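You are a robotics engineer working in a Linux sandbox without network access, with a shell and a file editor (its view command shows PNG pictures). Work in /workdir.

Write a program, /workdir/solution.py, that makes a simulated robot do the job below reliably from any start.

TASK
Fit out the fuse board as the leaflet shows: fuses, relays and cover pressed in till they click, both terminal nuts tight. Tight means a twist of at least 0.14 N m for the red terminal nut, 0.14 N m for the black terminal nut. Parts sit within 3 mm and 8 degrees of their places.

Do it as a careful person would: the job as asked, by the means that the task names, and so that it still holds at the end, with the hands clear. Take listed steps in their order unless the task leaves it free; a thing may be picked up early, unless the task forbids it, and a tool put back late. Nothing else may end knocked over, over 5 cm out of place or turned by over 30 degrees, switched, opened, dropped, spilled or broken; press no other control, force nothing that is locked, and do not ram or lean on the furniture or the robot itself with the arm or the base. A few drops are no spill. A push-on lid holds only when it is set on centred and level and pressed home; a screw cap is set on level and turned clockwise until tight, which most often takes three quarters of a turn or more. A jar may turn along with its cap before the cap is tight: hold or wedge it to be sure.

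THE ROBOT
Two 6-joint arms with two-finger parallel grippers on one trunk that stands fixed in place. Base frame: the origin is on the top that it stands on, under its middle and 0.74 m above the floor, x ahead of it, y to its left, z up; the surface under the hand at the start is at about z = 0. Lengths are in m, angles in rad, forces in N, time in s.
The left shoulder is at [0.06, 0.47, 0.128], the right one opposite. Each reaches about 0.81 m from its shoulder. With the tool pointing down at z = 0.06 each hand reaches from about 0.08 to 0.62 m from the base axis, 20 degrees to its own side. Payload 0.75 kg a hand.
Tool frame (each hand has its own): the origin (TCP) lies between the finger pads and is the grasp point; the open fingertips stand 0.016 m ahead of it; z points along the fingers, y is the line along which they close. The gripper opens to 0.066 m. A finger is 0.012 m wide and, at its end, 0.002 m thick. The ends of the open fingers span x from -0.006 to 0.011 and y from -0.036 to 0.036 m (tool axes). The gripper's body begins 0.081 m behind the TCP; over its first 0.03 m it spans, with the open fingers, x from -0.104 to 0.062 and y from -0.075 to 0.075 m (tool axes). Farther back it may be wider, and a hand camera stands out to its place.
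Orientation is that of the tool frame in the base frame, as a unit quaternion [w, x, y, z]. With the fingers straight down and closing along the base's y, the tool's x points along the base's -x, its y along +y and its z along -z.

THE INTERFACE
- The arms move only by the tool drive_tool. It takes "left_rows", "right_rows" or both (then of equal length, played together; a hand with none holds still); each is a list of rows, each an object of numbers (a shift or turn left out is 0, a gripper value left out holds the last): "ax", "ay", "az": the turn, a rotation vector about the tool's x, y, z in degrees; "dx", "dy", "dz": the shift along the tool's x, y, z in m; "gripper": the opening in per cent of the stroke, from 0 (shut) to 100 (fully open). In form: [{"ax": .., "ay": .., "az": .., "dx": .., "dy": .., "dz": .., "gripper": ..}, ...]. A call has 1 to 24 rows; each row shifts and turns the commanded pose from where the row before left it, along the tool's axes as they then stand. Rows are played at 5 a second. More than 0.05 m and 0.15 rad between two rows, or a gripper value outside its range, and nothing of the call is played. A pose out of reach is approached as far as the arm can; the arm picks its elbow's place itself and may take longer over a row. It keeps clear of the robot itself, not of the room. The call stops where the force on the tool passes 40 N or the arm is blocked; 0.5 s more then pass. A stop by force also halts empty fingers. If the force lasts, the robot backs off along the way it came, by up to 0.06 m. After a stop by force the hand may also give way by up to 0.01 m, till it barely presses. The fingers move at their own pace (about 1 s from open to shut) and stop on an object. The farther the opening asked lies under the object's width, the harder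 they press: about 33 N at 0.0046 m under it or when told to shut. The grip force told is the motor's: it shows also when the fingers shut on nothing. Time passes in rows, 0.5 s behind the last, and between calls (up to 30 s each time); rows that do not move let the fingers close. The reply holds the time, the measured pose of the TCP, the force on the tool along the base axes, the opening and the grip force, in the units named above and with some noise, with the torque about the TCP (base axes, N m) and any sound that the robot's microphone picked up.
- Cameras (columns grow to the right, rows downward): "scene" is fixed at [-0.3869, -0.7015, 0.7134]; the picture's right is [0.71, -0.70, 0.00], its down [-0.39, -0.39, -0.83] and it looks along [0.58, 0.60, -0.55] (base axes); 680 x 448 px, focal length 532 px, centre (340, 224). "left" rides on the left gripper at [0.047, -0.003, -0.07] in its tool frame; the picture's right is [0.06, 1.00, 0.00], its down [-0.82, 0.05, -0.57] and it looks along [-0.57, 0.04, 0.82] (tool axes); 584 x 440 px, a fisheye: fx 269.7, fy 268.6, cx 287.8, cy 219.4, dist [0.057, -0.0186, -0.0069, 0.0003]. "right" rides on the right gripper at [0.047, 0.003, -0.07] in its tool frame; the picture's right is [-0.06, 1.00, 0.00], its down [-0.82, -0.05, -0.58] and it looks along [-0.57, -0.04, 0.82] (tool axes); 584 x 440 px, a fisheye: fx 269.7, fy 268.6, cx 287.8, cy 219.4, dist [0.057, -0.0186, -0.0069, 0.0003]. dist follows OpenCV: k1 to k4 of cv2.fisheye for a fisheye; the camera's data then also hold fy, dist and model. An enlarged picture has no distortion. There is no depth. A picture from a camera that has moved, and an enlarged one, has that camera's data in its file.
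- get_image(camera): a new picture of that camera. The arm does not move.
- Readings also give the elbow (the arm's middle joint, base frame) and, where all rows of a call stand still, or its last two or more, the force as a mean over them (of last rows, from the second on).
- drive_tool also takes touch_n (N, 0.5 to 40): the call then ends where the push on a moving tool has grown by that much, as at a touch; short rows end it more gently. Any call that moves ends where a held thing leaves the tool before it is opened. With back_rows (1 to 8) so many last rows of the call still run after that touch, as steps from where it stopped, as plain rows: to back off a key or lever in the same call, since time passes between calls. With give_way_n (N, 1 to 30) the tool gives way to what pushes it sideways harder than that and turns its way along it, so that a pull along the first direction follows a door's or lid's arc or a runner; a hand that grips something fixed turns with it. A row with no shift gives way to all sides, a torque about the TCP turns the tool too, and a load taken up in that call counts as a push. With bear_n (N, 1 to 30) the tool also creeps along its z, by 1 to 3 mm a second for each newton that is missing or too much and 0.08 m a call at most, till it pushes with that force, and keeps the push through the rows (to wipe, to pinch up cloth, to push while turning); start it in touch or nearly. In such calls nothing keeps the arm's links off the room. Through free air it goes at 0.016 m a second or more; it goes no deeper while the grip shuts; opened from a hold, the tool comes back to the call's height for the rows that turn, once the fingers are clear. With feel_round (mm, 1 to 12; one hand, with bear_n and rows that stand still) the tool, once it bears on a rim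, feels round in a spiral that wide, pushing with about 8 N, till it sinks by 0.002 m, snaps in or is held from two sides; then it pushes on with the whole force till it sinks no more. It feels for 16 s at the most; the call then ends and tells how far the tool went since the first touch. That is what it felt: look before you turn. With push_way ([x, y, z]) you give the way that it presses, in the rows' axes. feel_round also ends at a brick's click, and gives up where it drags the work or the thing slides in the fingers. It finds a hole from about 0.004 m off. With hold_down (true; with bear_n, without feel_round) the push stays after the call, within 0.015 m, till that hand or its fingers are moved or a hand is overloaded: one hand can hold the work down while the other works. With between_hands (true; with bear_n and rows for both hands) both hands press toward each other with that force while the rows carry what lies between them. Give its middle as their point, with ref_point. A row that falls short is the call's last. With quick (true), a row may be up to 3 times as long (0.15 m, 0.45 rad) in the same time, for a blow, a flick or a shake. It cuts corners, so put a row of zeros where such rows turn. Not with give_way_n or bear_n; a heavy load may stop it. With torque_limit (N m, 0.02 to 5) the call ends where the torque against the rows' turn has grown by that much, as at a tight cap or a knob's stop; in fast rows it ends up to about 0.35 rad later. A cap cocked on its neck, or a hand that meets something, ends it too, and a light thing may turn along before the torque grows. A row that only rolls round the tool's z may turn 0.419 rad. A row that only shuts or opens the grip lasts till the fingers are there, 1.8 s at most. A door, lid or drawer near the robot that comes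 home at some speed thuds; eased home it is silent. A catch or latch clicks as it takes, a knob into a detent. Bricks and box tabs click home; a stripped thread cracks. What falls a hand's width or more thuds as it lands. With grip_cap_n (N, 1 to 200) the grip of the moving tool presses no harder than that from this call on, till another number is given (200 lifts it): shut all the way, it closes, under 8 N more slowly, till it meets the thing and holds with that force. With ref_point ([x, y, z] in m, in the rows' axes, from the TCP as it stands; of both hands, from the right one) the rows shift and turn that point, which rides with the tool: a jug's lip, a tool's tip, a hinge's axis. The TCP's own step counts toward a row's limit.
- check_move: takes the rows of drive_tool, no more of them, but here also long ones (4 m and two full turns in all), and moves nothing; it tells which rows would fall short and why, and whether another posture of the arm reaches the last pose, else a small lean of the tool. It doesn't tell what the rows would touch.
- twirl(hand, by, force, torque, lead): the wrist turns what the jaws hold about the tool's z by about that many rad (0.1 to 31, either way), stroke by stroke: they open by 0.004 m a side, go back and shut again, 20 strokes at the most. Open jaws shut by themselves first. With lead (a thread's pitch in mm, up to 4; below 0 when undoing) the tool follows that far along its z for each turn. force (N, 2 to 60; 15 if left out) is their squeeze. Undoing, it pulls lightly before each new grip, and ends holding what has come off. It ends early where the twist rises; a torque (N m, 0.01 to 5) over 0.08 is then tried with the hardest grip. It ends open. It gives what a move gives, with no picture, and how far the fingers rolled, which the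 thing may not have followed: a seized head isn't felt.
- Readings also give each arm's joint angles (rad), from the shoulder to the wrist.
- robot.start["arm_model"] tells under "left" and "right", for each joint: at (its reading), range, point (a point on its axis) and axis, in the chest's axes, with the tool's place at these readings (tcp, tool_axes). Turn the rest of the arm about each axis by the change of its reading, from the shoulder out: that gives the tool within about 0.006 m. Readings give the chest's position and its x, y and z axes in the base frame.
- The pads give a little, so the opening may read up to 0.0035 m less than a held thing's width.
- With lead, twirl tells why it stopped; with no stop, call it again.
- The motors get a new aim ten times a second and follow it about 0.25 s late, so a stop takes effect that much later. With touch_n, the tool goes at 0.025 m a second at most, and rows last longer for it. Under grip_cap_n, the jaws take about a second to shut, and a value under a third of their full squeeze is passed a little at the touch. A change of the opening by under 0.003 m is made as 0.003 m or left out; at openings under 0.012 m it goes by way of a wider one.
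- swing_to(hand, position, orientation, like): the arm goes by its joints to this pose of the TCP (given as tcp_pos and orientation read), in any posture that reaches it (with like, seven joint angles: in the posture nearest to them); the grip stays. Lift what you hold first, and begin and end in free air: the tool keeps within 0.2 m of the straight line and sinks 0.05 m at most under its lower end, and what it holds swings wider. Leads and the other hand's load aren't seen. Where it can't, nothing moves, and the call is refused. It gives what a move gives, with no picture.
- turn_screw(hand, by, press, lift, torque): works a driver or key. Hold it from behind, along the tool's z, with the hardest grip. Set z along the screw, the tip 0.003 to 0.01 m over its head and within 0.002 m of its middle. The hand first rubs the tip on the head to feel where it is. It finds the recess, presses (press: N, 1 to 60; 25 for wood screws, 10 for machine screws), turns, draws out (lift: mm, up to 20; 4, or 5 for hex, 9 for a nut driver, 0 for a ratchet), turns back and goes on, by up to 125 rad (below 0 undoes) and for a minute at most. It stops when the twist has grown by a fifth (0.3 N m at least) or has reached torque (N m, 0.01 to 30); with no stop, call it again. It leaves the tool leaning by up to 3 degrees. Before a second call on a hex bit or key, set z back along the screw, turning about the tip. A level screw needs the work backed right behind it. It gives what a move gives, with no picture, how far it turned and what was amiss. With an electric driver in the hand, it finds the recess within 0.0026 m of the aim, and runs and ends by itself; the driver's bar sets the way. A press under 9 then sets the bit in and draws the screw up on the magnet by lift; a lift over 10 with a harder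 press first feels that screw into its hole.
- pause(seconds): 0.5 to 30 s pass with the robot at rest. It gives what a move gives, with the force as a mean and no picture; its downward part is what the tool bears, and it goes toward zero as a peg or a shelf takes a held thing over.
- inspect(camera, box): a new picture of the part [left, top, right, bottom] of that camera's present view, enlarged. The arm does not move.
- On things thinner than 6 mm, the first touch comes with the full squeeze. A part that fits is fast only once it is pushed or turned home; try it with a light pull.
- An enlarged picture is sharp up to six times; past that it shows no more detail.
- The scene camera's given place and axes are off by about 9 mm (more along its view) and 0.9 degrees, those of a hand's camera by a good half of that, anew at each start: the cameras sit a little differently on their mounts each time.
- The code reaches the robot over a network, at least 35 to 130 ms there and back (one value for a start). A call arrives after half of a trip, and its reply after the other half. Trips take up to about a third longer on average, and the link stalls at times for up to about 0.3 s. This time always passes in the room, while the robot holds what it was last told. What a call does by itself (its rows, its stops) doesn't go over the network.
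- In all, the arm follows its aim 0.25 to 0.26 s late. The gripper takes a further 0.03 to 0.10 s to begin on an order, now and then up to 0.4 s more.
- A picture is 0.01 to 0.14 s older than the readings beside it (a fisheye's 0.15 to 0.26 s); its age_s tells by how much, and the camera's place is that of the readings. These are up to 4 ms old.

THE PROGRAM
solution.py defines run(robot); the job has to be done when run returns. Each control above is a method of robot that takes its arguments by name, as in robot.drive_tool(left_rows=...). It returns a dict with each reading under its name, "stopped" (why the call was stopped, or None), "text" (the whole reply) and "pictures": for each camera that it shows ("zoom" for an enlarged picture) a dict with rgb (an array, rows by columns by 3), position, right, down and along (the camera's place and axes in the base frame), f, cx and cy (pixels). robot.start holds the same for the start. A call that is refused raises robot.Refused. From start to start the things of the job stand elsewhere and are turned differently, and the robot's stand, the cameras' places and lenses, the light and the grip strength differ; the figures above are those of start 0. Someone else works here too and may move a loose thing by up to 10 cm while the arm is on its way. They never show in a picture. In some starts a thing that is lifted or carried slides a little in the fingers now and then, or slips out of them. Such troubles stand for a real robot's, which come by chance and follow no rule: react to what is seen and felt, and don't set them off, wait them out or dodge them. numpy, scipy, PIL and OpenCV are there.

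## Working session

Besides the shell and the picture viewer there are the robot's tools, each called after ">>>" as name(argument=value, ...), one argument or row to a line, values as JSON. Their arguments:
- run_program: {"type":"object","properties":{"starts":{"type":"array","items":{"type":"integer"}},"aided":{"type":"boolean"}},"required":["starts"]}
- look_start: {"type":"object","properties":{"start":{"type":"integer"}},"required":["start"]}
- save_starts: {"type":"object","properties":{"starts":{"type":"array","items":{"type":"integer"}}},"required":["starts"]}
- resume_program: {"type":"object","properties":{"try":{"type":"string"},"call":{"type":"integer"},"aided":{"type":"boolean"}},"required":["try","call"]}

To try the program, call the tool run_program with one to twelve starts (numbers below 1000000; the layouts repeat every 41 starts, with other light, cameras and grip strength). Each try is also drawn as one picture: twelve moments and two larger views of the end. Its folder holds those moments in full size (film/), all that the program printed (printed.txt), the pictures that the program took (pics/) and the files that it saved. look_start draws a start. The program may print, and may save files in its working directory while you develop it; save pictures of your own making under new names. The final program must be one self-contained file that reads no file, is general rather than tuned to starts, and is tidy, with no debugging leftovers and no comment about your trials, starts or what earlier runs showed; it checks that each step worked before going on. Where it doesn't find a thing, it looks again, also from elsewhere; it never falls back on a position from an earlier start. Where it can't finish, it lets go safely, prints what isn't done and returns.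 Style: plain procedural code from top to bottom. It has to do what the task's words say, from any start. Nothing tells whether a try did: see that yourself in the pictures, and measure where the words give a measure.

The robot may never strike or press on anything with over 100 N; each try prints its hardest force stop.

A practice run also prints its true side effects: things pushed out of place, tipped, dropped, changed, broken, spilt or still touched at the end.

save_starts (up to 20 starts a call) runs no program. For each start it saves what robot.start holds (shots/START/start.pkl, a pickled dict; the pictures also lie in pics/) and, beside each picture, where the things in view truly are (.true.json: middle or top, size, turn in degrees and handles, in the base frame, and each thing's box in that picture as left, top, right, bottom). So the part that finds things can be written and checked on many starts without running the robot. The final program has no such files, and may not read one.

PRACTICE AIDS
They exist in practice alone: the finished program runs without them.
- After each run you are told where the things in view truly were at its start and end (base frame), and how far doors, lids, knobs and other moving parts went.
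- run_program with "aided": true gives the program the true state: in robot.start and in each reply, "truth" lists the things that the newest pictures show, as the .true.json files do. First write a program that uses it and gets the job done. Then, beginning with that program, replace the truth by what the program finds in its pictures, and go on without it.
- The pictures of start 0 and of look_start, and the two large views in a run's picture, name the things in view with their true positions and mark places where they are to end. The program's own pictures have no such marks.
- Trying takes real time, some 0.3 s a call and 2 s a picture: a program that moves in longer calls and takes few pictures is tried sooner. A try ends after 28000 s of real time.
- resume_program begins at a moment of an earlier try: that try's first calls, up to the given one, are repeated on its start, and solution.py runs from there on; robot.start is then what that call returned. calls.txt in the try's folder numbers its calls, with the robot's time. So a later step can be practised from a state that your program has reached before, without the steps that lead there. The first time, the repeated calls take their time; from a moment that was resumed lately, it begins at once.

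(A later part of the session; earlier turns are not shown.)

```bash
cd /workdir; ls; wc -l src/*; cat dev/build.py; cat src/p1_arms*
```

```text
dev
pics
runs
shots
solution.py
src
start0
view
  315 src/p1_arms.py
  247 src/p2_edges.py
   73 src/p3_things.py
  139 src/p4_space.py
  220 src/p5_survey.py
  369 src/p6_parts.py
  179 src/p7_plan.py
  304 src/p8_hands.py
  101 src/p9_job.py
 1947 total
import glob,sys,os
# build.py [tail.py]: solution.py = src/p*.py (+ a dev tail); also dev/sol.py without the tail
src=''.join(open(f).read() for f in sorted(glob.glob('/workdir/src/p*.py')))
open('/workdir/dev/sol.py','w').write(src)
if len(sys.argv)>1 and sys.argv[1]=='lib': sys.exit()
tail=''.join('\n\n'+open('/workdir/dev/'+f).read() for f in sys.argv[1:])
open('/workdir/solution.py','w').write(src+tail); print(len((src+tail).splitlines()),'lines')
"""Fits out the fuse board: fuses, relays, terminal nuts and cover, in the leaflet's order.

The arms' readings are calibrated against the board, which is fixed. Each part is found with the
hand cameras, gripped so that it can be turned upright, measured in the fingers and put in.
Poses are 4 x 4 matrices in the base frame; lengths are in metres unless a name says otherwise.
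"""
from types import SimpleNamespace as Record

import cv2
import numpy as np
from scipy.spatial.transform import Rotation

MM = 0.001
DEG = np.pi / 180
X, Y, Z = 0, 1, 2


class Setback(Exception):
    """A step did not work; it can be tried again after a new look."""


class Lost(Setback):
    """A search of the whole table did not find a part."""


# ---------------------------------------------------------------- poses

def spin(axis, angle):
    angle = np.asarray(angle, float)
    pose = np.tile(np.eye(4), angle.shape + (1, 1))
    i, j = (axis + 1) % 3, (axis + 2) % 3
    pose[..., i, i] = pose[..., j, j] = np.cos(angle)
    pose[..., j, i], pose[..., i, j] = np.sin(angle), -np.sin(angle)
    return pose


def shift(x=0.0, y=0.0, z=0.0):
    pose = np.tile(np.eye(4), np.broadcast(x, y, z).shape + (1, 1))
    pose[..., 0, 3], pose[..., 1, 3], pose[..., 2, 3] = x, y, z
    return pose


def on_table(x, y, yaw):
    return shift(x, y) @ spin(Z, yaw)


def from_twist(twist):
    """The pose of a rotation vector followed by a translation."""
    twist = np.asarray(twist, float)
    pose = shift(twist[..., 3], twist[..., 4], twist[..., 5])
    pose[..., :3, :3] = Rotation.from_rotvec(twist[..., :3]).as_matrix()
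    return pose


def to_twist(pose):
    return np.concatenate([Rotation.from_matrix(pose[..., :3, :3]).as_rotvec(), pose[..., :3, 3]], -1)


def inverse(pose):
    return np.linalg.inv(pose)


def carry(pose, points):
    return points @ np.swapaxes(pose[..., :3, :3], -1, -2) + pose[..., None, :3, 3]


def length(vectors):
    return np.linalg.norm(vectors, axis=-1)


def unit(vectors):
    return vectors / np.maximum(length(vectors), 1e-12)[..., None]


def apart(first, second):
    """Distance and angle between two poses."""
    twist = to_twist(inverse(first) @ second)
    return length(twist[..., 3:]), length(twist[..., :3])


def grid(*axes):
    return [values.ravel() for values in np.meshgrid(*axes, indexing="ij")]


# ---------------------------------------------------------------- kinematics

UPPER_ARM, ELBOW_SET, FOREARM, HAND = 0.30594, 0.1974, 0.3, 0.2
JOINT_LOW = np.array([-2.6, -1.6, 0.3, -2.9, 0.3, -2.95])
JOINT_HIGH = np.array([2.6, 1.12, 2.9, 2.9, 2.12, 2.95])
STIFFNESS = np.array([70.0, 290.0, 230.0, 65.0, 105.0, 30.0])
FRICTION = np.array([2.2, 6.5, 6.3, 2.0, 1.8, 1.0]) * 1e-3
ELBOW_SLACK = np.array([0, 0, 0.015, 0, 0, 0])
STROKE = 0.066

# An arm's errors: joint offsets, sag under gravity, the camera's mount and the arm's foot.
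OFFSETS, SAG, MOUNT, FOOT = slice(0, 6), slice(6, 10), slice(10, 16), slice(16, 22)
ERROR_SPREAD = np.r_[[0.035] * 6, 0.002, 0.003, 0.01, 0.01, [0.008] * 3, 0.004, 0.004, 0.006,
                     [0.003] * 3, 0.003, 0.003, 0.001]
NO_ERRORS = np.zeros(22)


def droop(joints, errors):
    """How far each joint truly is from its reading."""
    _, shoulder, elbow, roll, pitch, _ = np.moveaxis(joints, -1, 0)
    slope = shoulder + elbow
    hand = np.cos(pitch) * np.sin(slope) + np.sin(pitch) * np.cos(roll) * np.cos(slope)
    on_elbow = 3.2 * np.sin(slope) + 0.5 * hand
    loads = [6.0 * np.sin(shoulder + ELBOW_SET) + on_elbow - 4.0, on_elbow - 3.0,
             -0.5 * np.sin(slope) * np.sin(pitch) * np.sin(roll),
             0.5 * (np.cos(slope) * np.sin(pitch) + np.sin(slope) * np.cos(pitch) * np.cos(roll))]
    result = np.zeros_like(joints) + errors[OFFSETS]
    result[..., 1:5] += np.stack(loads, -1) * errors[SAG]
    return result


def link_poses(arm, joints, errors=None):
    """Upper arm, forearm and tool at these joint readings."""
    errors = arm.errors if errors is None else errors
    angles = np.moveaxis(joints + droop(joints, errors), -1, 0)
    upper = arm.shoulder @ from_twist(errors[FOOT]) @ spin(Z, angles[0]) @ spin(Y, angles[1] + ELBOW_SET)
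    fore = upper @ shift(z=UPPER_ARM) @ spin(Y, angles[2] - ELBOW_SET)
    tool = fore @ shift(z=FOREARM) @ spin(Z, angles[3]) @ spin(Y, angles[4]) @ spin(Z, angles[5]) @ shift(z=HAND)
    return upper, fore, tool


def tool_pose(arm, joints=None, errors=None):
    return link_poses(arm, arm.joints if joints is None else joints, errors)[2]


def corner_angle(side, base, opposite):
    """An angle of a triangle; it goes negative where the sides are too short to meet."""
    cosine = (side ** 2 + base ** 2 - opposite ** 2) / (2 * side * base)
    return np.arccos(np.clip(cosine, -1, 1)) - np.arccosh(np.maximum(cosine, 1))


def solve_joints(arm, tool, errors=None):
    """The joint readings that bring the tool to a pose; they pass their limits where it is out of reach."""
    errors = arm.errors if errors is None else errors
    wrist = inverse(arm.shoulder @ from_twist(errors[FOOT])) @ tool @ shift(z=-HAND)
    x, y, z = np.moveaxis(wrist[..., :3, 3], -1, 0)
    span, lean, waist = length(wrist[..., :3, 3]), np.arctan2(np.hypot(x, y), z), np.arctan2(y, x)
    upper, fore = lean - corner_angle(UPPER_ARM, span, FOREARM), lean + corner_angle(FOREARM, span, UPPER_ARM)
    rest = spin(Y, -fore) @ spin(Z, -waist) @ wrist
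    angles = np.stack([waist, upper - ELBOW_SET, fore - upper + ELBOW_SET,
                       np.arctan2(rest[..., 1, 2], rest[..., 0, 2]), np.arccos(np.clip(rest[..., 2, 2], -1, 1)),
                       np.arctan2(rest[..., 2, 1], -rest[..., 2, 0])], -1)
    return angles - droop(angles - errors[OFFSETS], errors)


def joint_room(joints):
    """The distance from the nearest joint limit; negative beyond it."""
    return np.minimum(joints - JOINT_LOW, JOINT_HIGH - joints).min(-1)


def push_lead(arm, joints, force):
    """How far the soft joints must be led for the tool to push with this force."""
    moved = tool_pose(arm, joints + 1e-5 * np.eye(6))[:, :3, 3] - tool_pose(arm, joints)[:3, 3]
    return moved @ force / 1e-5 / STIFFNESS


# ---------------------------------------------------------------- motion

def camera_frame(picture):
    pose = shift(*picture["position"])
    axes = np.array([picture["right"], picture["down"], picture["along"]]).T
    pose[:3, :3] = Rotation.from_matrix(axes).as_matrix()
    return pose


def take_readings(arm, reply):
    w, x, y, z = reply[arm.name + "_orientation"]
    tool = shift(*reply[arm.name + "_tcp_pos"])
    tool[:3, :3] = Rotation.from_quat([x, y, z, w]).as_matrix()
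    arm.joints = solve_joints(arm, tool, NO_ERRORS)
    arm.width = reply[arm.name + "_grip_width"]
    arm.twist = reply[arm.name + "_wrist_torque"][2]
    arm.bearing = reply[arm.name + "_wrist_force"][2]
    arm.stopped = reply["stopped"] or ("out of reach" if "out of reach" in reply["text"] else None)
    arm.sounds.append(str(reply.get("heard", "")))


def make_arm(robot, name, side, sounds):
    arm = Record(robot=robot, name=name, side=side, shoulder=shift(0.06, 0.47 * side, 0.128),
                 rest=np.array([-0.12 * side, -0.75, 1.75, 0, 1.5, 0]), errors=NO_ERRORS.copy(),
                 held=None, in_hand=None, plan=None, sounds=sounds, verdicts={})
    take_readings(arm, robot.start)
    arm.aim = arm.joints
    arm.mount = inverse(tool_pose(arm)) @ camera_frame(robot.start["pictures"][name])
    return arm


def steps_along(arm, path):
    poses = tool_pose(arm, path, NO_ERRORS)
    return to_twist(inverse(poses[:-1]) @ poses[1:])


def as_rows(steps):
    return [dict(zip(("ax", "ay", "az", "dx", "dy", "dz"), map(float, np.r_[step[:3] / DEG, step[3:]]))) for step in steps]


def rows_through(arm, aims, pace):
    """Rows that take the commanded pose from the arm's aim through these joint values."""
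    rows = []
    for start, end in zip([arm.aim, *aims], aims):
        count = 1
        while True:
            steps = steps_along(arm, np.linspace(start, end, count + 1))
            excess = max(length(steps[:, 3:]).max() / (0.047 * pace), length(steps[:, :3]).max() / 0.145,
                         np.abs(end - start).max() / count / 0.16)
            if excess <= 1:
                break
            count = max(count + 1, int(count * excess))
        rows += as_rows(steps)
    return rows


def allowed(arm, route):
    """Whether the robot lets the arm run through these joint values: it keeps the hand well off the arm's foot and the trunk."""
    hands = carry(tool_pose(arm, np.array(route)), np.array([[0, 0, 0], [0, 0, -HAND]]))
    if max(joints[2] for joints in route) < 2.1 and hands[..., 0].min() > 0.1:
        return True
    legs = [np.linspace(start, end, 24 // len(route) + 1)[1:] for start, end in zip([arm.aim, *route], route)]
    rows, key = as_rows(steps_along(arm, np.vstack([arm.aim, *legs]))), np.round([arm.aim, *route], 3).tobytes()
    if key not in arm.verdicts:
        try:
            arm.verdicts[key] = "fall short" not in arm.robot.check_move(**{arm.name + "_rows": rows})["text"]
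        except arm.robot.Refused:
            arm.verdicts[key] = False
    return arm.verdicts[key]


def drive(arm, aims, opening=None, pace=1.0, **options):
    """Command a list of joint values. Tells whether the arm got through without a stop."""
    rows = rows_through(arm, aims, pace)
    if opening is not None:
        rows[0]["gripper"] = float(np.clip(100 * opening / STROKE, 0, 100))
    for first in range(0, len(rows), 24):
        take_readings(arm, arm.robot.drive_tool(**{arm.name + "_rows": rows[first:first + 24]}, **options))
        if arm.stopped:
            arm.aim = arm.joints
            return False
    arm.aim = aims[-1]
    return True


def led_aims(arm, path):
    """The commands that take the joints along a path against their friction."""
    pull, aims = np.zeros(6), []
    for joints, step in zip(path, np.diff([arm.joints, *path], axis=0)):
        pull = np.clip(pull + step / 0.0015, -1, 1)
        load = 6.0 * np.sin(joints[1] + ELBOW_SET) + 3.2 * np.sin(joints[1] + joints[2])
        aims.append(joints + pull * (FRICTION + 0.001 * abs(load) * np.eye(6)[1]))
    return aims


def follow(arm, path, opening=None, pace=1.0, in_air=True):
    """Run along joint readings and come to rest at the last, with the friction's lead taken off.

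    The commanded pose drifts, so in free air the readings tell where it has got to.
    """
    aims = led_aims(arm, path)
    last_step = aims[-1] - (aims[-2] if len(aims) > 1 else arm.aim)
    if np.abs(last_step).max() > 0.06:
        aims.insert(-1, aims[-1] - last_step * 0.03 / np.abs(last_step).max())
    if not drive(arm, aims + [aims[-1], path[-1]], opening, pace):
        if arm.stopped != "out of reach" or apart(tool_pose(arm), tool_pose(arm, path[-1]))[0] > 0.005:
            raise Setback(f"the {arm.name} arm was stopped: {arm.stopped}")
    if in_air:
        arm.aim = arm.joints + np.clip(0.2 * (path[-1] - arm.joints), -FRICTION / 2, FRICTION / 2)


def straight(arm, goal, step=0.012):
    """Joint readings along the straight way of the tool to a pose."""
    start = tool_pose(arm)
    twist = to_twist(inverse(start) @ goal)
    count = int(max(length(twist[3:]) / step, length(twist[:3]) / 0.1)) + 1
    path = solve_joints(arm, start @ from_twist(np.arange(1, count + 1)[:, None] / count * twist))
    if joint_room(path).min() < -0.07:
        raise Setback(f"the {arm.name} arm cannot reach there")
    return path


def glide(arm, goal, opening=None, tolerance=np.inf):
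    """Move the tool straight and correct its place to within a tolerance; where it bears on something, stop pushing."""
    for slack in (1, 1, 1.3, 1.7, 2.2, 3):
        follow(arm, straight(arm, goal), opening)
        tool = tool_pose(arm)
        if arm.bearing > 8 and tool[2, 3] > goal[2, 3] + MM:
            drive(arm, [arm.aim + push_lead(arm, arm.joints, np.array([0, 0, arm.bearing]))])
            arm.aim = arm.joints
            return
        if length((goal - tool)[:3, 3] * [1, 1, 0.6]) < slack * tolerance:
            return
        if apart(tool, goal)[1] < 0.6 * DEG:
            goal = shift(*(goal - tool)[:3, 3]) @ tool


def rise(arm, height):
    """Lift the tool straight up or, where the arm is too stretched for that, from the shoulder."""
    goal = shift(z=height) @ tool_pose(arm)
    if joint_room(solve_joints(arm, goal)) > -0.05:
        glide(arm, goal)
    else:
        follow(arm, [arm.joints - 2 * height * np.eye(6)[1]])


def creep(arm, goal):
    """Move the tool slowly and straight where it may be in touch with something."""
    follow(arm, straight(arm, goal, step=0.003), in_air=False)


def set_fingers(arm, opening, squeeze=200):
    reply = arm.robot.drive_tool(**{arm.name + "_rows": [{"gripper": float(100 * opening / STROKE)}]},
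                                 grip_cap_n=squeeze)
    take_readings(arm, reply)
```

```bash
cd /workdir; cat src/p2_edges* src/p3_things*
```

```text
# ---------------------------------------------------------------- cameras

def project(lens, points):
    """Pixels of points given in the fisheye camera's frame."""
    radius = np.maximum(np.hypot(points[..., 0], points[..., 1]), 1e-9)
    angle = np.minimum(np.arctan2(radius, points[..., 2]), 1.45)
    scale = angle * np.polyval(lens.bend, angle ** 2) / radius
    return lens.centre + lens.focal * points[..., :2] * scale[..., None]


def sight_rays(lens, pixels):
    flat = (pixels - lens.centre) / lens.focal
    angle = radius = np.maximum(length(flat), 1e-9)
    for _ in range(8):
        angle = np.minimum(radius / np.polyval(lens.bend, angle ** 2), 1.45)
    return np.concatenate([flat * (np.sin(angle) / radius)[..., None], np.cos(angle)[..., None]], -1)


def camera_pose(arm, joints, errors=None):
    errors = arm.errors if errors is None else errors
    return tool_pose(arm, joints, errors) @ arm.mount @ from_twist(errors[MOUNT])


def pixels_of(view, points):
    return project(view.lens, carry(inverse(view.pose), points))


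def point_at_height(view, pixels, height):
    rays = sight_rays(view.lens, np.asarray(pixels, float)) @ view.pose[:3, :3].T
    return view.pose[:3, 3] + rays * ((height - view.pose[2, 3]) / np.minimum(rays[..., 2:], -1e-3))


def sample(image, pixels):
    pixels = np.asarray(pixels, np.float32)
    values = cv2.remap(image, pixels.reshape(len(pixels), -1, 2), None, cv2.INTER_LINEAR)
    return values.reshape(pixels.shape[:-1] + image.shape[2:])


def blur(image, sigma):
    return cv2.GaussianBlur(image, (0, 0), sigma)


def grown(mask, pixels):
    return cv2.dilate(mask.astype(np.uint8), cv2.getStructuringElement(cv2.MORPH_ELLIPSE, (2 * pixels + 1,) * 2)) > 0


def closed(mask, pixels):
    return ~grown(~grown(mask, pixels), pixels)


def opened(mask, pixels):
    return ~closed(~mask, pixels)


def paint_hull(mask, pixels, value, grow=0):
    hull = cv2.convexHull(np.round(pixels).astype(np.int32))
    cv2.fillConvexPoly(mask, hull, value)
    if grow:
        cv2.polylines(mask, [hull], True, value, 2 * grow)


def finger_points(width, depths, across):
    """For each finger, points on its inner and outer side at these depths behind its tip, in the tool frame."""
    depth, share, outer = grid(depths, across, [0, 1])
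    x = (1 - share) * (-0.6 * MM - 0.38 * depth) + share * (9.7 * MM + 0.2 * depth)
    y = width / 2 + np.where(outer, 1.5 * MM + 0.44 * depth, 0.1 * np.maximum(depth - 0.012, 0))
    return [np.stack([x, sign * y, 16.3 * MM - depth], -1) for sign in (-1, 1)]


def make_view(arm, picture):
    lens = Record(focal=np.array([picture["f"], picture["fy"]]), centre=np.array([picture["cx"], picture["cy"]]),
                  bend=np.r_[picture["dist"][::-1], 1.0])
    rgb = picture["rgb"].astype(np.float32)
    joints = solve_joints(arm, camera_frame(picture) @ inverse(arm.mount), NO_ERRORS)
    view = Record(arm=arm, joints=joints, width=arm.width, lens=lens, rgb=rgb,
                  grey=blur(np.log(rgb.mean(2) + 12), 0.7))
    place_view(view)
    return view


def place_view(view):
    """Work out, with the present calibration, where a view was taken and what the fingers hide."""
    view.pose = camera_pose(view.arm, view.joints)
    view.free = np.zeros(view.grey.shape, np.float32)
    cv2.circle(view.free, tuple(int(c) for c in view.lens.centre), 298, 1, -1)
    tool = tool_pose(view.arm, view.joints)
    for points, side in zip(finger_points(view.width, np.arange(0, 0.08, 0.005), [0, 0.5, 1]), (-1, 1)):
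        knuckle = np.stack(grid([0.0, 0.028], side * (view.width / 2 + np.array([0.015, 0.06])), [-0.03, -0.06]), -1)
        for hull in (points, np.vstack([points[-48:], knuckle])):
            paint_hull(view.free, pixels_of(view, carry(tool, hull)), 0, 2)


def look(arm):
    reply = arm.robot.get_image(camera=arm.name)
    arm.sounds.append(str(reply.get("heard", "")))
    return make_view(arm, reply["pictures"][arm.name])


# ---------------------------------------------------------------- edge models
# A model lists points on edges, with the two faces that meet there and the way the picture
# changes across the edge (1 rising, -1 falling, 0 not used) as an outline and as a crease.

def edge_samples(start, end, first, second, signs, step):
    count = max(1, int(length(end - start) / step))
    return [[*(start + (end - start) * (k + 0.5) / count), *unit(end - start), *first, *second, *signs]
            for k in range(count)]


def prism_edges(corners_mm, bottom_mm, top_mm, top=(1, 0), bottom=(1, 0), sides=(1, 0), step_mm=4):
    corners = np.c_[corners_mm, np.zeros(len(corners_mm))] * MM
    following = np.roll(corners, -1, 0)
    normals = np.cross(unit(following - corners), [0, 0, 1])
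    up, samples = np.array([0, 0, 1.0]), []
    low, high = up * bottom_mm * MM, up * top_mm * MM
    for start, end, normal, before in zip(corners, following, normals, np.roll(normals, 1, 0)):
        samples += edge_samples(start + high, end + high, up, normal, top, step_mm * MM)
        samples += edge_samples(start + low, end + low, normal, -up, bottom, step_mm * MM)
        samples += edge_samples(start + low, start + high, before, normal, sides, step_mm * MM)
    samples = np.array(samples)
    return samples[samples[:, 12:].any(1)]


def box(x, y, half_x, half_y, bottom, top):
    """Lowest and highest corner of a box given in millimetres."""
    return np.array([[x - half_x, y - half_y, bottom], [x + half_x, y + half_y, top]]) * MM


def box_corners(solid):
    return np.stack(grid(*solid.T), -1)


def box_edges(solid, **signs):
    (x0, y0, z0), (x1, y1, z1) = solid / MM
    return prism_edges([(x0, y0), (x1, y0), (x1, y1), (x0, y1)], z0, z1, **signs)


def circle(x, y, radius, count=24):
    angles = np.arange(count) * 2 * np.pi / count
    return np.c_[x + radius * np.cos(angles), y + radius * np.sin(angles)]


def make_model(edges, solids=(), rounding=0.0, grazing=0.0):
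    """grazing: a face seen at less than this slope mirrors its surroundings, so that its outline is not used."""
    return Record(edges=np.vstack(edges), solids=np.reshape(solids, (-1, 2, 3)), rounding=rounding, grazing=grazing)


def finger_model(width):
    """The outlines of both fingers as their hand's camera sees them."""
    lines = [([-0.3, -0.2, 16.3], [-17.2, 4.7, -28.7], [-0.5, -1, 0], 2.5), ([0.7, 0, 16.3], [8.4, 0, 16.3], [0, -1, 0], 1.2),
             ([9.42, 0, 16.3], [15.85, 14.35, -15.7], [1, 1, 0], 2.0)]
    samples = []
    for mirror in ([1, -1, 1], [1, 1, 1]):
        for start, end, outward, step in lines:
            start, end = (np.array([start, end]) * MM + [0, width / 2, 0]) * mirror
            out = unit(np.cross(end - start, [0.047, 0, -0.069] - start))
            out *= np.sign(out @ np.multiply(outward, mirror))
            toward = np.cross(out, unit(end - start))
            toward *= np.sign(toward @ ([0.047, 0, -0.069] - start))
            samples += edge_samples(start, end, unit(out + toward), unit(out - toward), (1, 0), step * MM)
    return make_model([samples])


def hidden_by(solids, points, eye):
    toward = unit(eye - points) + 1e-9
    crossings = (solids[None] - (points + toward * 1.2 * MM)[:, None, None]) / toward[:, None, None]
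    return (crossings.max(2).min(2) > np.maximum(crossings.min(2).max(2), 0)).any(1)


def visible_edges(model, pose, view, free):
    """The edge points in sight: pixels, directions across them, their signs, and how they move with the pose."""
    seen = inverse(view.pose) @ pose
    eye = inverse(seen)[:3, 3]
    points, along, first, second, signs = np.split(model.edges, [3, 6, 9, 12], 1)
    facing = [(unit(eye - points) * face).sum(1) for face in (first, second)]
    outline = (facing[0] > 0) != (facing[1] > 0)
    sign = np.where(outline, signs[:, 0] * (np.maximum(*facing) > model.grazing), signs[:, 1] * (np.minimum(*facing) > 0.25))
    pixels = project(view.lens, carry(seen, points))
    keep = (sign != 0) & (sample(free, pixels) > 0.99) & (pixels > 4).all(1) & (pixels < np.array(free.shape[::-1]) - 5).all(1)
    keep[keep] = ~hidden_by(model.solids, points[keep], eye)
    away = np.where(outline[:, None], second + first, second - first)[keep]
    points, pixels = points[keep], pixels[keep]
    motion = np.stack([project(view.lens, carry(seen, points + 1e-6 * e)) - pixels for e in np.eye(3)], -1) / 1e-6
    across = unit(np.einsum("nij,nj->ni", motion, along[keep]))[:, ::-1] * [1, -1]
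    across *= np.sign(np.einsum("ni,nij,nj->n", across, motion, away))[:, None]
    slope = np.einsum("ni,nij->nj", across, motion)
    pixels = pixels + across * (model.rounding * outline[keep] * length(slope))[:, None]
    return Record(pixels=pixels, across=across, sign=sign[keep], outline=outline[keep],
                  slopes=np.c_[np.cross(points, slope), slope])


def edge_offsets(image, edges, reach, faintest):
    """How far the picture's edge lies from each edge point, in pixels; NaN where there is none."""
    if len(edges.pixels) == 0:
        return np.zeros(0)
    steps = np.arange(-reach - 1, reach + 1.1, 0.5)
    line = edges.pixels[:, None] + steps[:, None] * edges.across[:, None]
    along = edges.across[:, None, ::-1] * [1, -1]
    profile = sum(sample(image, line + k * along) for k in (-1.2, 0, 1.2)) / 3
    rise = profile[:, 2:] - profile[:, :-2]
    rise = length(rise) if rise.ndim == 3 else rise * edges.sign[:, None]
    peak = (rise[:, 1:-1] >= rise[:, :-2]) & (rise[:, 1:-1] > rise[:, 2:]) & (rise[:, 1:-1] > faintest)
    merit = peak * np.sqrt(np.abs(rise[:, 1:-1])) * np.exp(-(steps[2:-2] / reach) ** 2)
    rows, best = np.arange(len(rise)), merit.argmax(1)
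    left, middle, right = (rise[rows, best + k] for k in range(3))
    offsets = steps[best + 2] + 0.25 * (left - right) / np.minimum(left - 2 * middle + right, -1e-9)
    return np.where(peak.any(1), offsets, np.nan)


def fit_edges(model, pose, shots, reaches, spread, faintest=0.03, axes=None):
    """Fit a model to (view, image, free mask) shots. spread: how far the pose may go, as a twist in some pose's axes."""
    turn = np.eye(6) if axes is None else np.kron(np.eye(2), (inverse(axes) @ pose)[:3, :3])
    start, prior = pose, turn.T / np.square(spread) @ turn
    for reach in reaches:
        found = [visible_edges(model, pose, view, free) for view, _, free in shots]
        offsets = np.concatenate([edge_offsets(shot[1], edges, reach, faintest) for shot, edges in zip(shots, found)])
        slopes = np.vstack([edges.slopes for edges in found])[np.isfinite(offsets)]
        total, offsets = len(offsets), offsets[np.isfinite(offsets)]
        gone, step = to_twist(inverse(start) @ pose), np.zeros(6)
        for _ in range(4):
            weights = 1 / (1 + ((offsets - slopes @ step) / max(0.5, reach / 4)) ** 2) / (0.3 + reach / 4) ** 2
            knowledge = slopes.T * weights @ slopes
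            step = np.linalg.solve(knowledge + prior, slopes.T * weights @ offsets - prior @ gone)
        pose = pose @ from_twist(step)
    matched = int((np.abs(offsets - slopes @ step) < 0.7).sum())
    return Record(pose=pose, knowledge=knowledge, matched=matched, share=matched / max(total, 1))


def search_edges(model, guesses, shot, reach, count=3):
    """Slide each guessed pose over the picture; return the few poses whose edges then lie best."""
    view, image, free = shot
    soft = blur(image, 2.0)
    gradients = [cv2.Sobel(soft, -1, *order) / 8 * free for order in ((1, 0), (0, 1))]
    moves = np.stack(grid(*[np.arange(-reach, reach + 1, 2.0)] * 2), -1)
    results = []
    for guess in guesses:
        edges = visible_edges(model, guess, view, np.ones_like(free))
        some = slice(None, None, len(edges.pixels) // 120 + 1)
        spots, across = edges.pixels[some] + moves[:, None], (edges.across * edges.sign[:, None])[some]
        if len(across):
            rise = sample(gradients[0], spots) * across[:, 0] + sample(gradients[1], spots) * across[:, 1]
            scores = np.clip(rise, -0.06, 0.06).mean(1)
            before, after = sight_rays(view.lens, edges.pixels.mean(0) + np.array([[0, 0], moves[scores.argmax()]]))
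            turn = from_twist(np.r_[np.cross(before, after), 0, 0, 0])
            results.append((scores.max(), view.pose @ turn @ inverse(view.pose) @ guess))
    return [pose for _, pose in sorted(results, key=lambda result: -result[0])[:count]]


# ---------------------------------------------------------------- the things of the job
# The board's frame has its origin on the table under the board's middle, x toward the studs
# and y toward the back row. Sizes are in millimetres.

SLOTS = [(-106 + 33 * column, row) for row in (24, -24) for column in range(4)]
SOCKETS = [(40, -26), (40, 26)]
STUDS = [(110, -36), (110, 36)]
BOARD_BASE = box(0, 0, 139.6, 71.5, 0, 17.9)
BOARD_TABS = [box(side * 150.7, 0, 11.1, 11.9, 0, 3.9) for side in (-1, 1)]
HOUSINGS = ([box(x, y, 6.58, 17.9, 26, 38.45) for x, y in SLOTS]
            + [box(x, y, 17.55, 14.6, 26, 41.4) for x, y in SOCKETS])
BOARD = make_model(
    [box_edges(solid, bottom=(0, 0), sides=(0, 0), step_mm=5) for solid in [BOARD_BASE, *BOARD_TABS]]
    + [box_edges(solid, top=(1, -1), sides=(0, 0), step_mm=3.2) for solid in HOUSINGS]
    + [box_edges(solid, top=(-1, crease), bottom=(0, 0), sides=(0, 0), step_mm=step) for solid, crease, step in
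       [(box(-28, 0, 100, 60, 20, 24), 0, 5), (box(131.7, -18.1, 5, 2.5, 17, 17.9), -1, 2.5)]]
    + [prism_edges(circle(*stud, radius), 20, top, top=(-1, crease), bottom=(0, 0), sides=(0, 0))
       for stud, radius, top, crease in [(STUDS[0], 8.05, 29.4, -1), (STUDS[1], 13.1, 26.9, 0)]],
    [BOARD_BASE, *HOUSINGS])
BOARD_OUTLINE = make_model([box_edges(BOARD_BASE, step_mm=5)] + [box_edges(solid, step_mm=12) for solid in HOUSINGS],
                           BOARD.solids)
BOARD_SOLIDS = ([box(0, 0, 140, 72, 0, 20), box(-28, 0, 100, 60, 0, 26), box(0, 0, 162, 12, 0, 4.5), *HOUSINGS]
                + [box(0, 0, 155, 4, 0, 7)] + [box(x, y, half, half, 0, top) for x, y in STUDS for half, top in ((13, 29.5), (3, 43))])
RACK_SOLIDS = [box(-280, -10, 75, 60, 0, 8)] + [box(-332.5 + 35 * column, row, 6.6, 18.1, 0, 21) for column in range(4) for row in (20, -40)]

# The leaflet's frame has its origin under the sheet's middle and y pointing away from the reader.
LEAFLET_SHEET = shift(y=-0.0965) @ spin(X, 63.2 * DEG)
LEAFLET_FACE = box(0, 150, 215, 152, 0, 0)
LEAFLET_SOLID = box(0, 150, 215, 155, -150, 2)


def rectangle(half_x, half_y):
    return np.array([(-half_x, -half_y), (half_x, -half_y), (half_x, half_y), (-half_x, half_y)])


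def make_kind(name, core, half_height, rounding, legs, **more):
    """A kind of part, in a frame at the middle of the body that is gripped, with z up as it sits on the board.

    core and half_height: the body without its rounded edges; legs: boxes for the rest of the part.
    rest: its pose on the table; ends: the turns that leave its body looking the same;
    entry, catch, dip: the heights over its seat at which it meets the board, above which it counts as
    caught on a rim, and to which it is lowered before it is pressed.
    """
    hull = np.vstack([np.c_[core, np.full(len(core), z)] for z in (-half_height, half_height)]) * MM
    half = hull.max(0) + rounding * MM
    solids = [np.array([-half, half]), *legs]
    skin = [np.stack(grid(*[np.linspace(low, high, int((high - low) / 0.02) + 2) for low, high in solid.T]), -1) for solid in solids]
    lying = [shift(z=half[0]) @ spin(Y, 90 * DEG)] if name in ("relay", "terminal nut") else []
    return Record(name=name, rests=[more["rest"], *lying], half=half, hull=hull, solids=solids, skin=np.vstack(skin), **more,
                  model=make_model([prism_edges(core, -half_height, half_height, step_mm=1.5)], (), rounding * MM, 0.4 * (name == "fuse")),
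                  legs=make_model([box_edges(leg, step_mm=1.5) for leg in legs], solids[:1]))


BLADE_Y = 8
FUSE = make_kind("fuse", rectangle(3.2, 13.2), 9.2, 1.3, [box(0, y, 0.4, 4, -23.5, -10.5) for y in (-BLADE_Y, BLADE_Y)],
                 rest=shift(z=4.5 * MM) @ spin(Y, 90 * DEG), ends=spin(Y, np.arange(2) * np.pi), entry=12.5 * MM, catch=10.3 * MM, dip=4 * MM)
RELAY = make_kind("relay", rectangle(13.2, 10.2), 12.2, 0.8, [box(0, 0, 10.7, 9.3, -23, -13)],
                  rest=shift(z=23 * MM), ends=spin(Y, np.arange(4) * np.pi / 2), entry=15.5 * MM, catch=2 * MM, dip=-MM)
NUT = make_kind("terminal nut", circle(0, 0, 11.1), 5.3, 0.7, [box(0, 0, 7, 7, -10, -6)],
                rest=shift(z=10 * MM), ends=spin(Y, np.arange(2) * np.pi), entry=13.1 * MM, catch=9.5 * MM, dip=6.5 * MM)
COVER = make_kind("cover", rectangle(23.5, 5.5), 6.5, 1.5, [box(0, 0, 103.5, 63.5, -57, -8)],
                  rest=shift(z=57 * MM), ends=spin(Y, np.zeros(1)), entry=6 * MM, catch=3 * MM, dip=0)
NUT_HOLE = make_model([prism_edges(circle(0, 0, 3.2), 5, 6, top=(1, 1), bottom=(0, 0), sides=(0, 0))])
COVER.model = make_model([box_edges(COVER.solids[1], step_mm=3)])

# What the leaflet asks for, in its order: colour, kind and seat on the board.
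FUSE_COLOURS = ["blue", "red", "orange", "green", "yellow", "green", "yellow", "orange"]
STEPS = ([(colour, FUSE, (*slot, 49.2)) for colour, slot in zip(FUSE_COLOURS, SLOTS)]
         + [(colour, RELAY, (*socket, 49)) for colour, socket in zip(("cream", "black"), SOCKETS)]
         + [(colour, NUT, (*stud, 39.4)) for colour, stud in zip(("black", "red"), STUDS)]
         + [("clear", COVER, (-28, 0, 77))])
```

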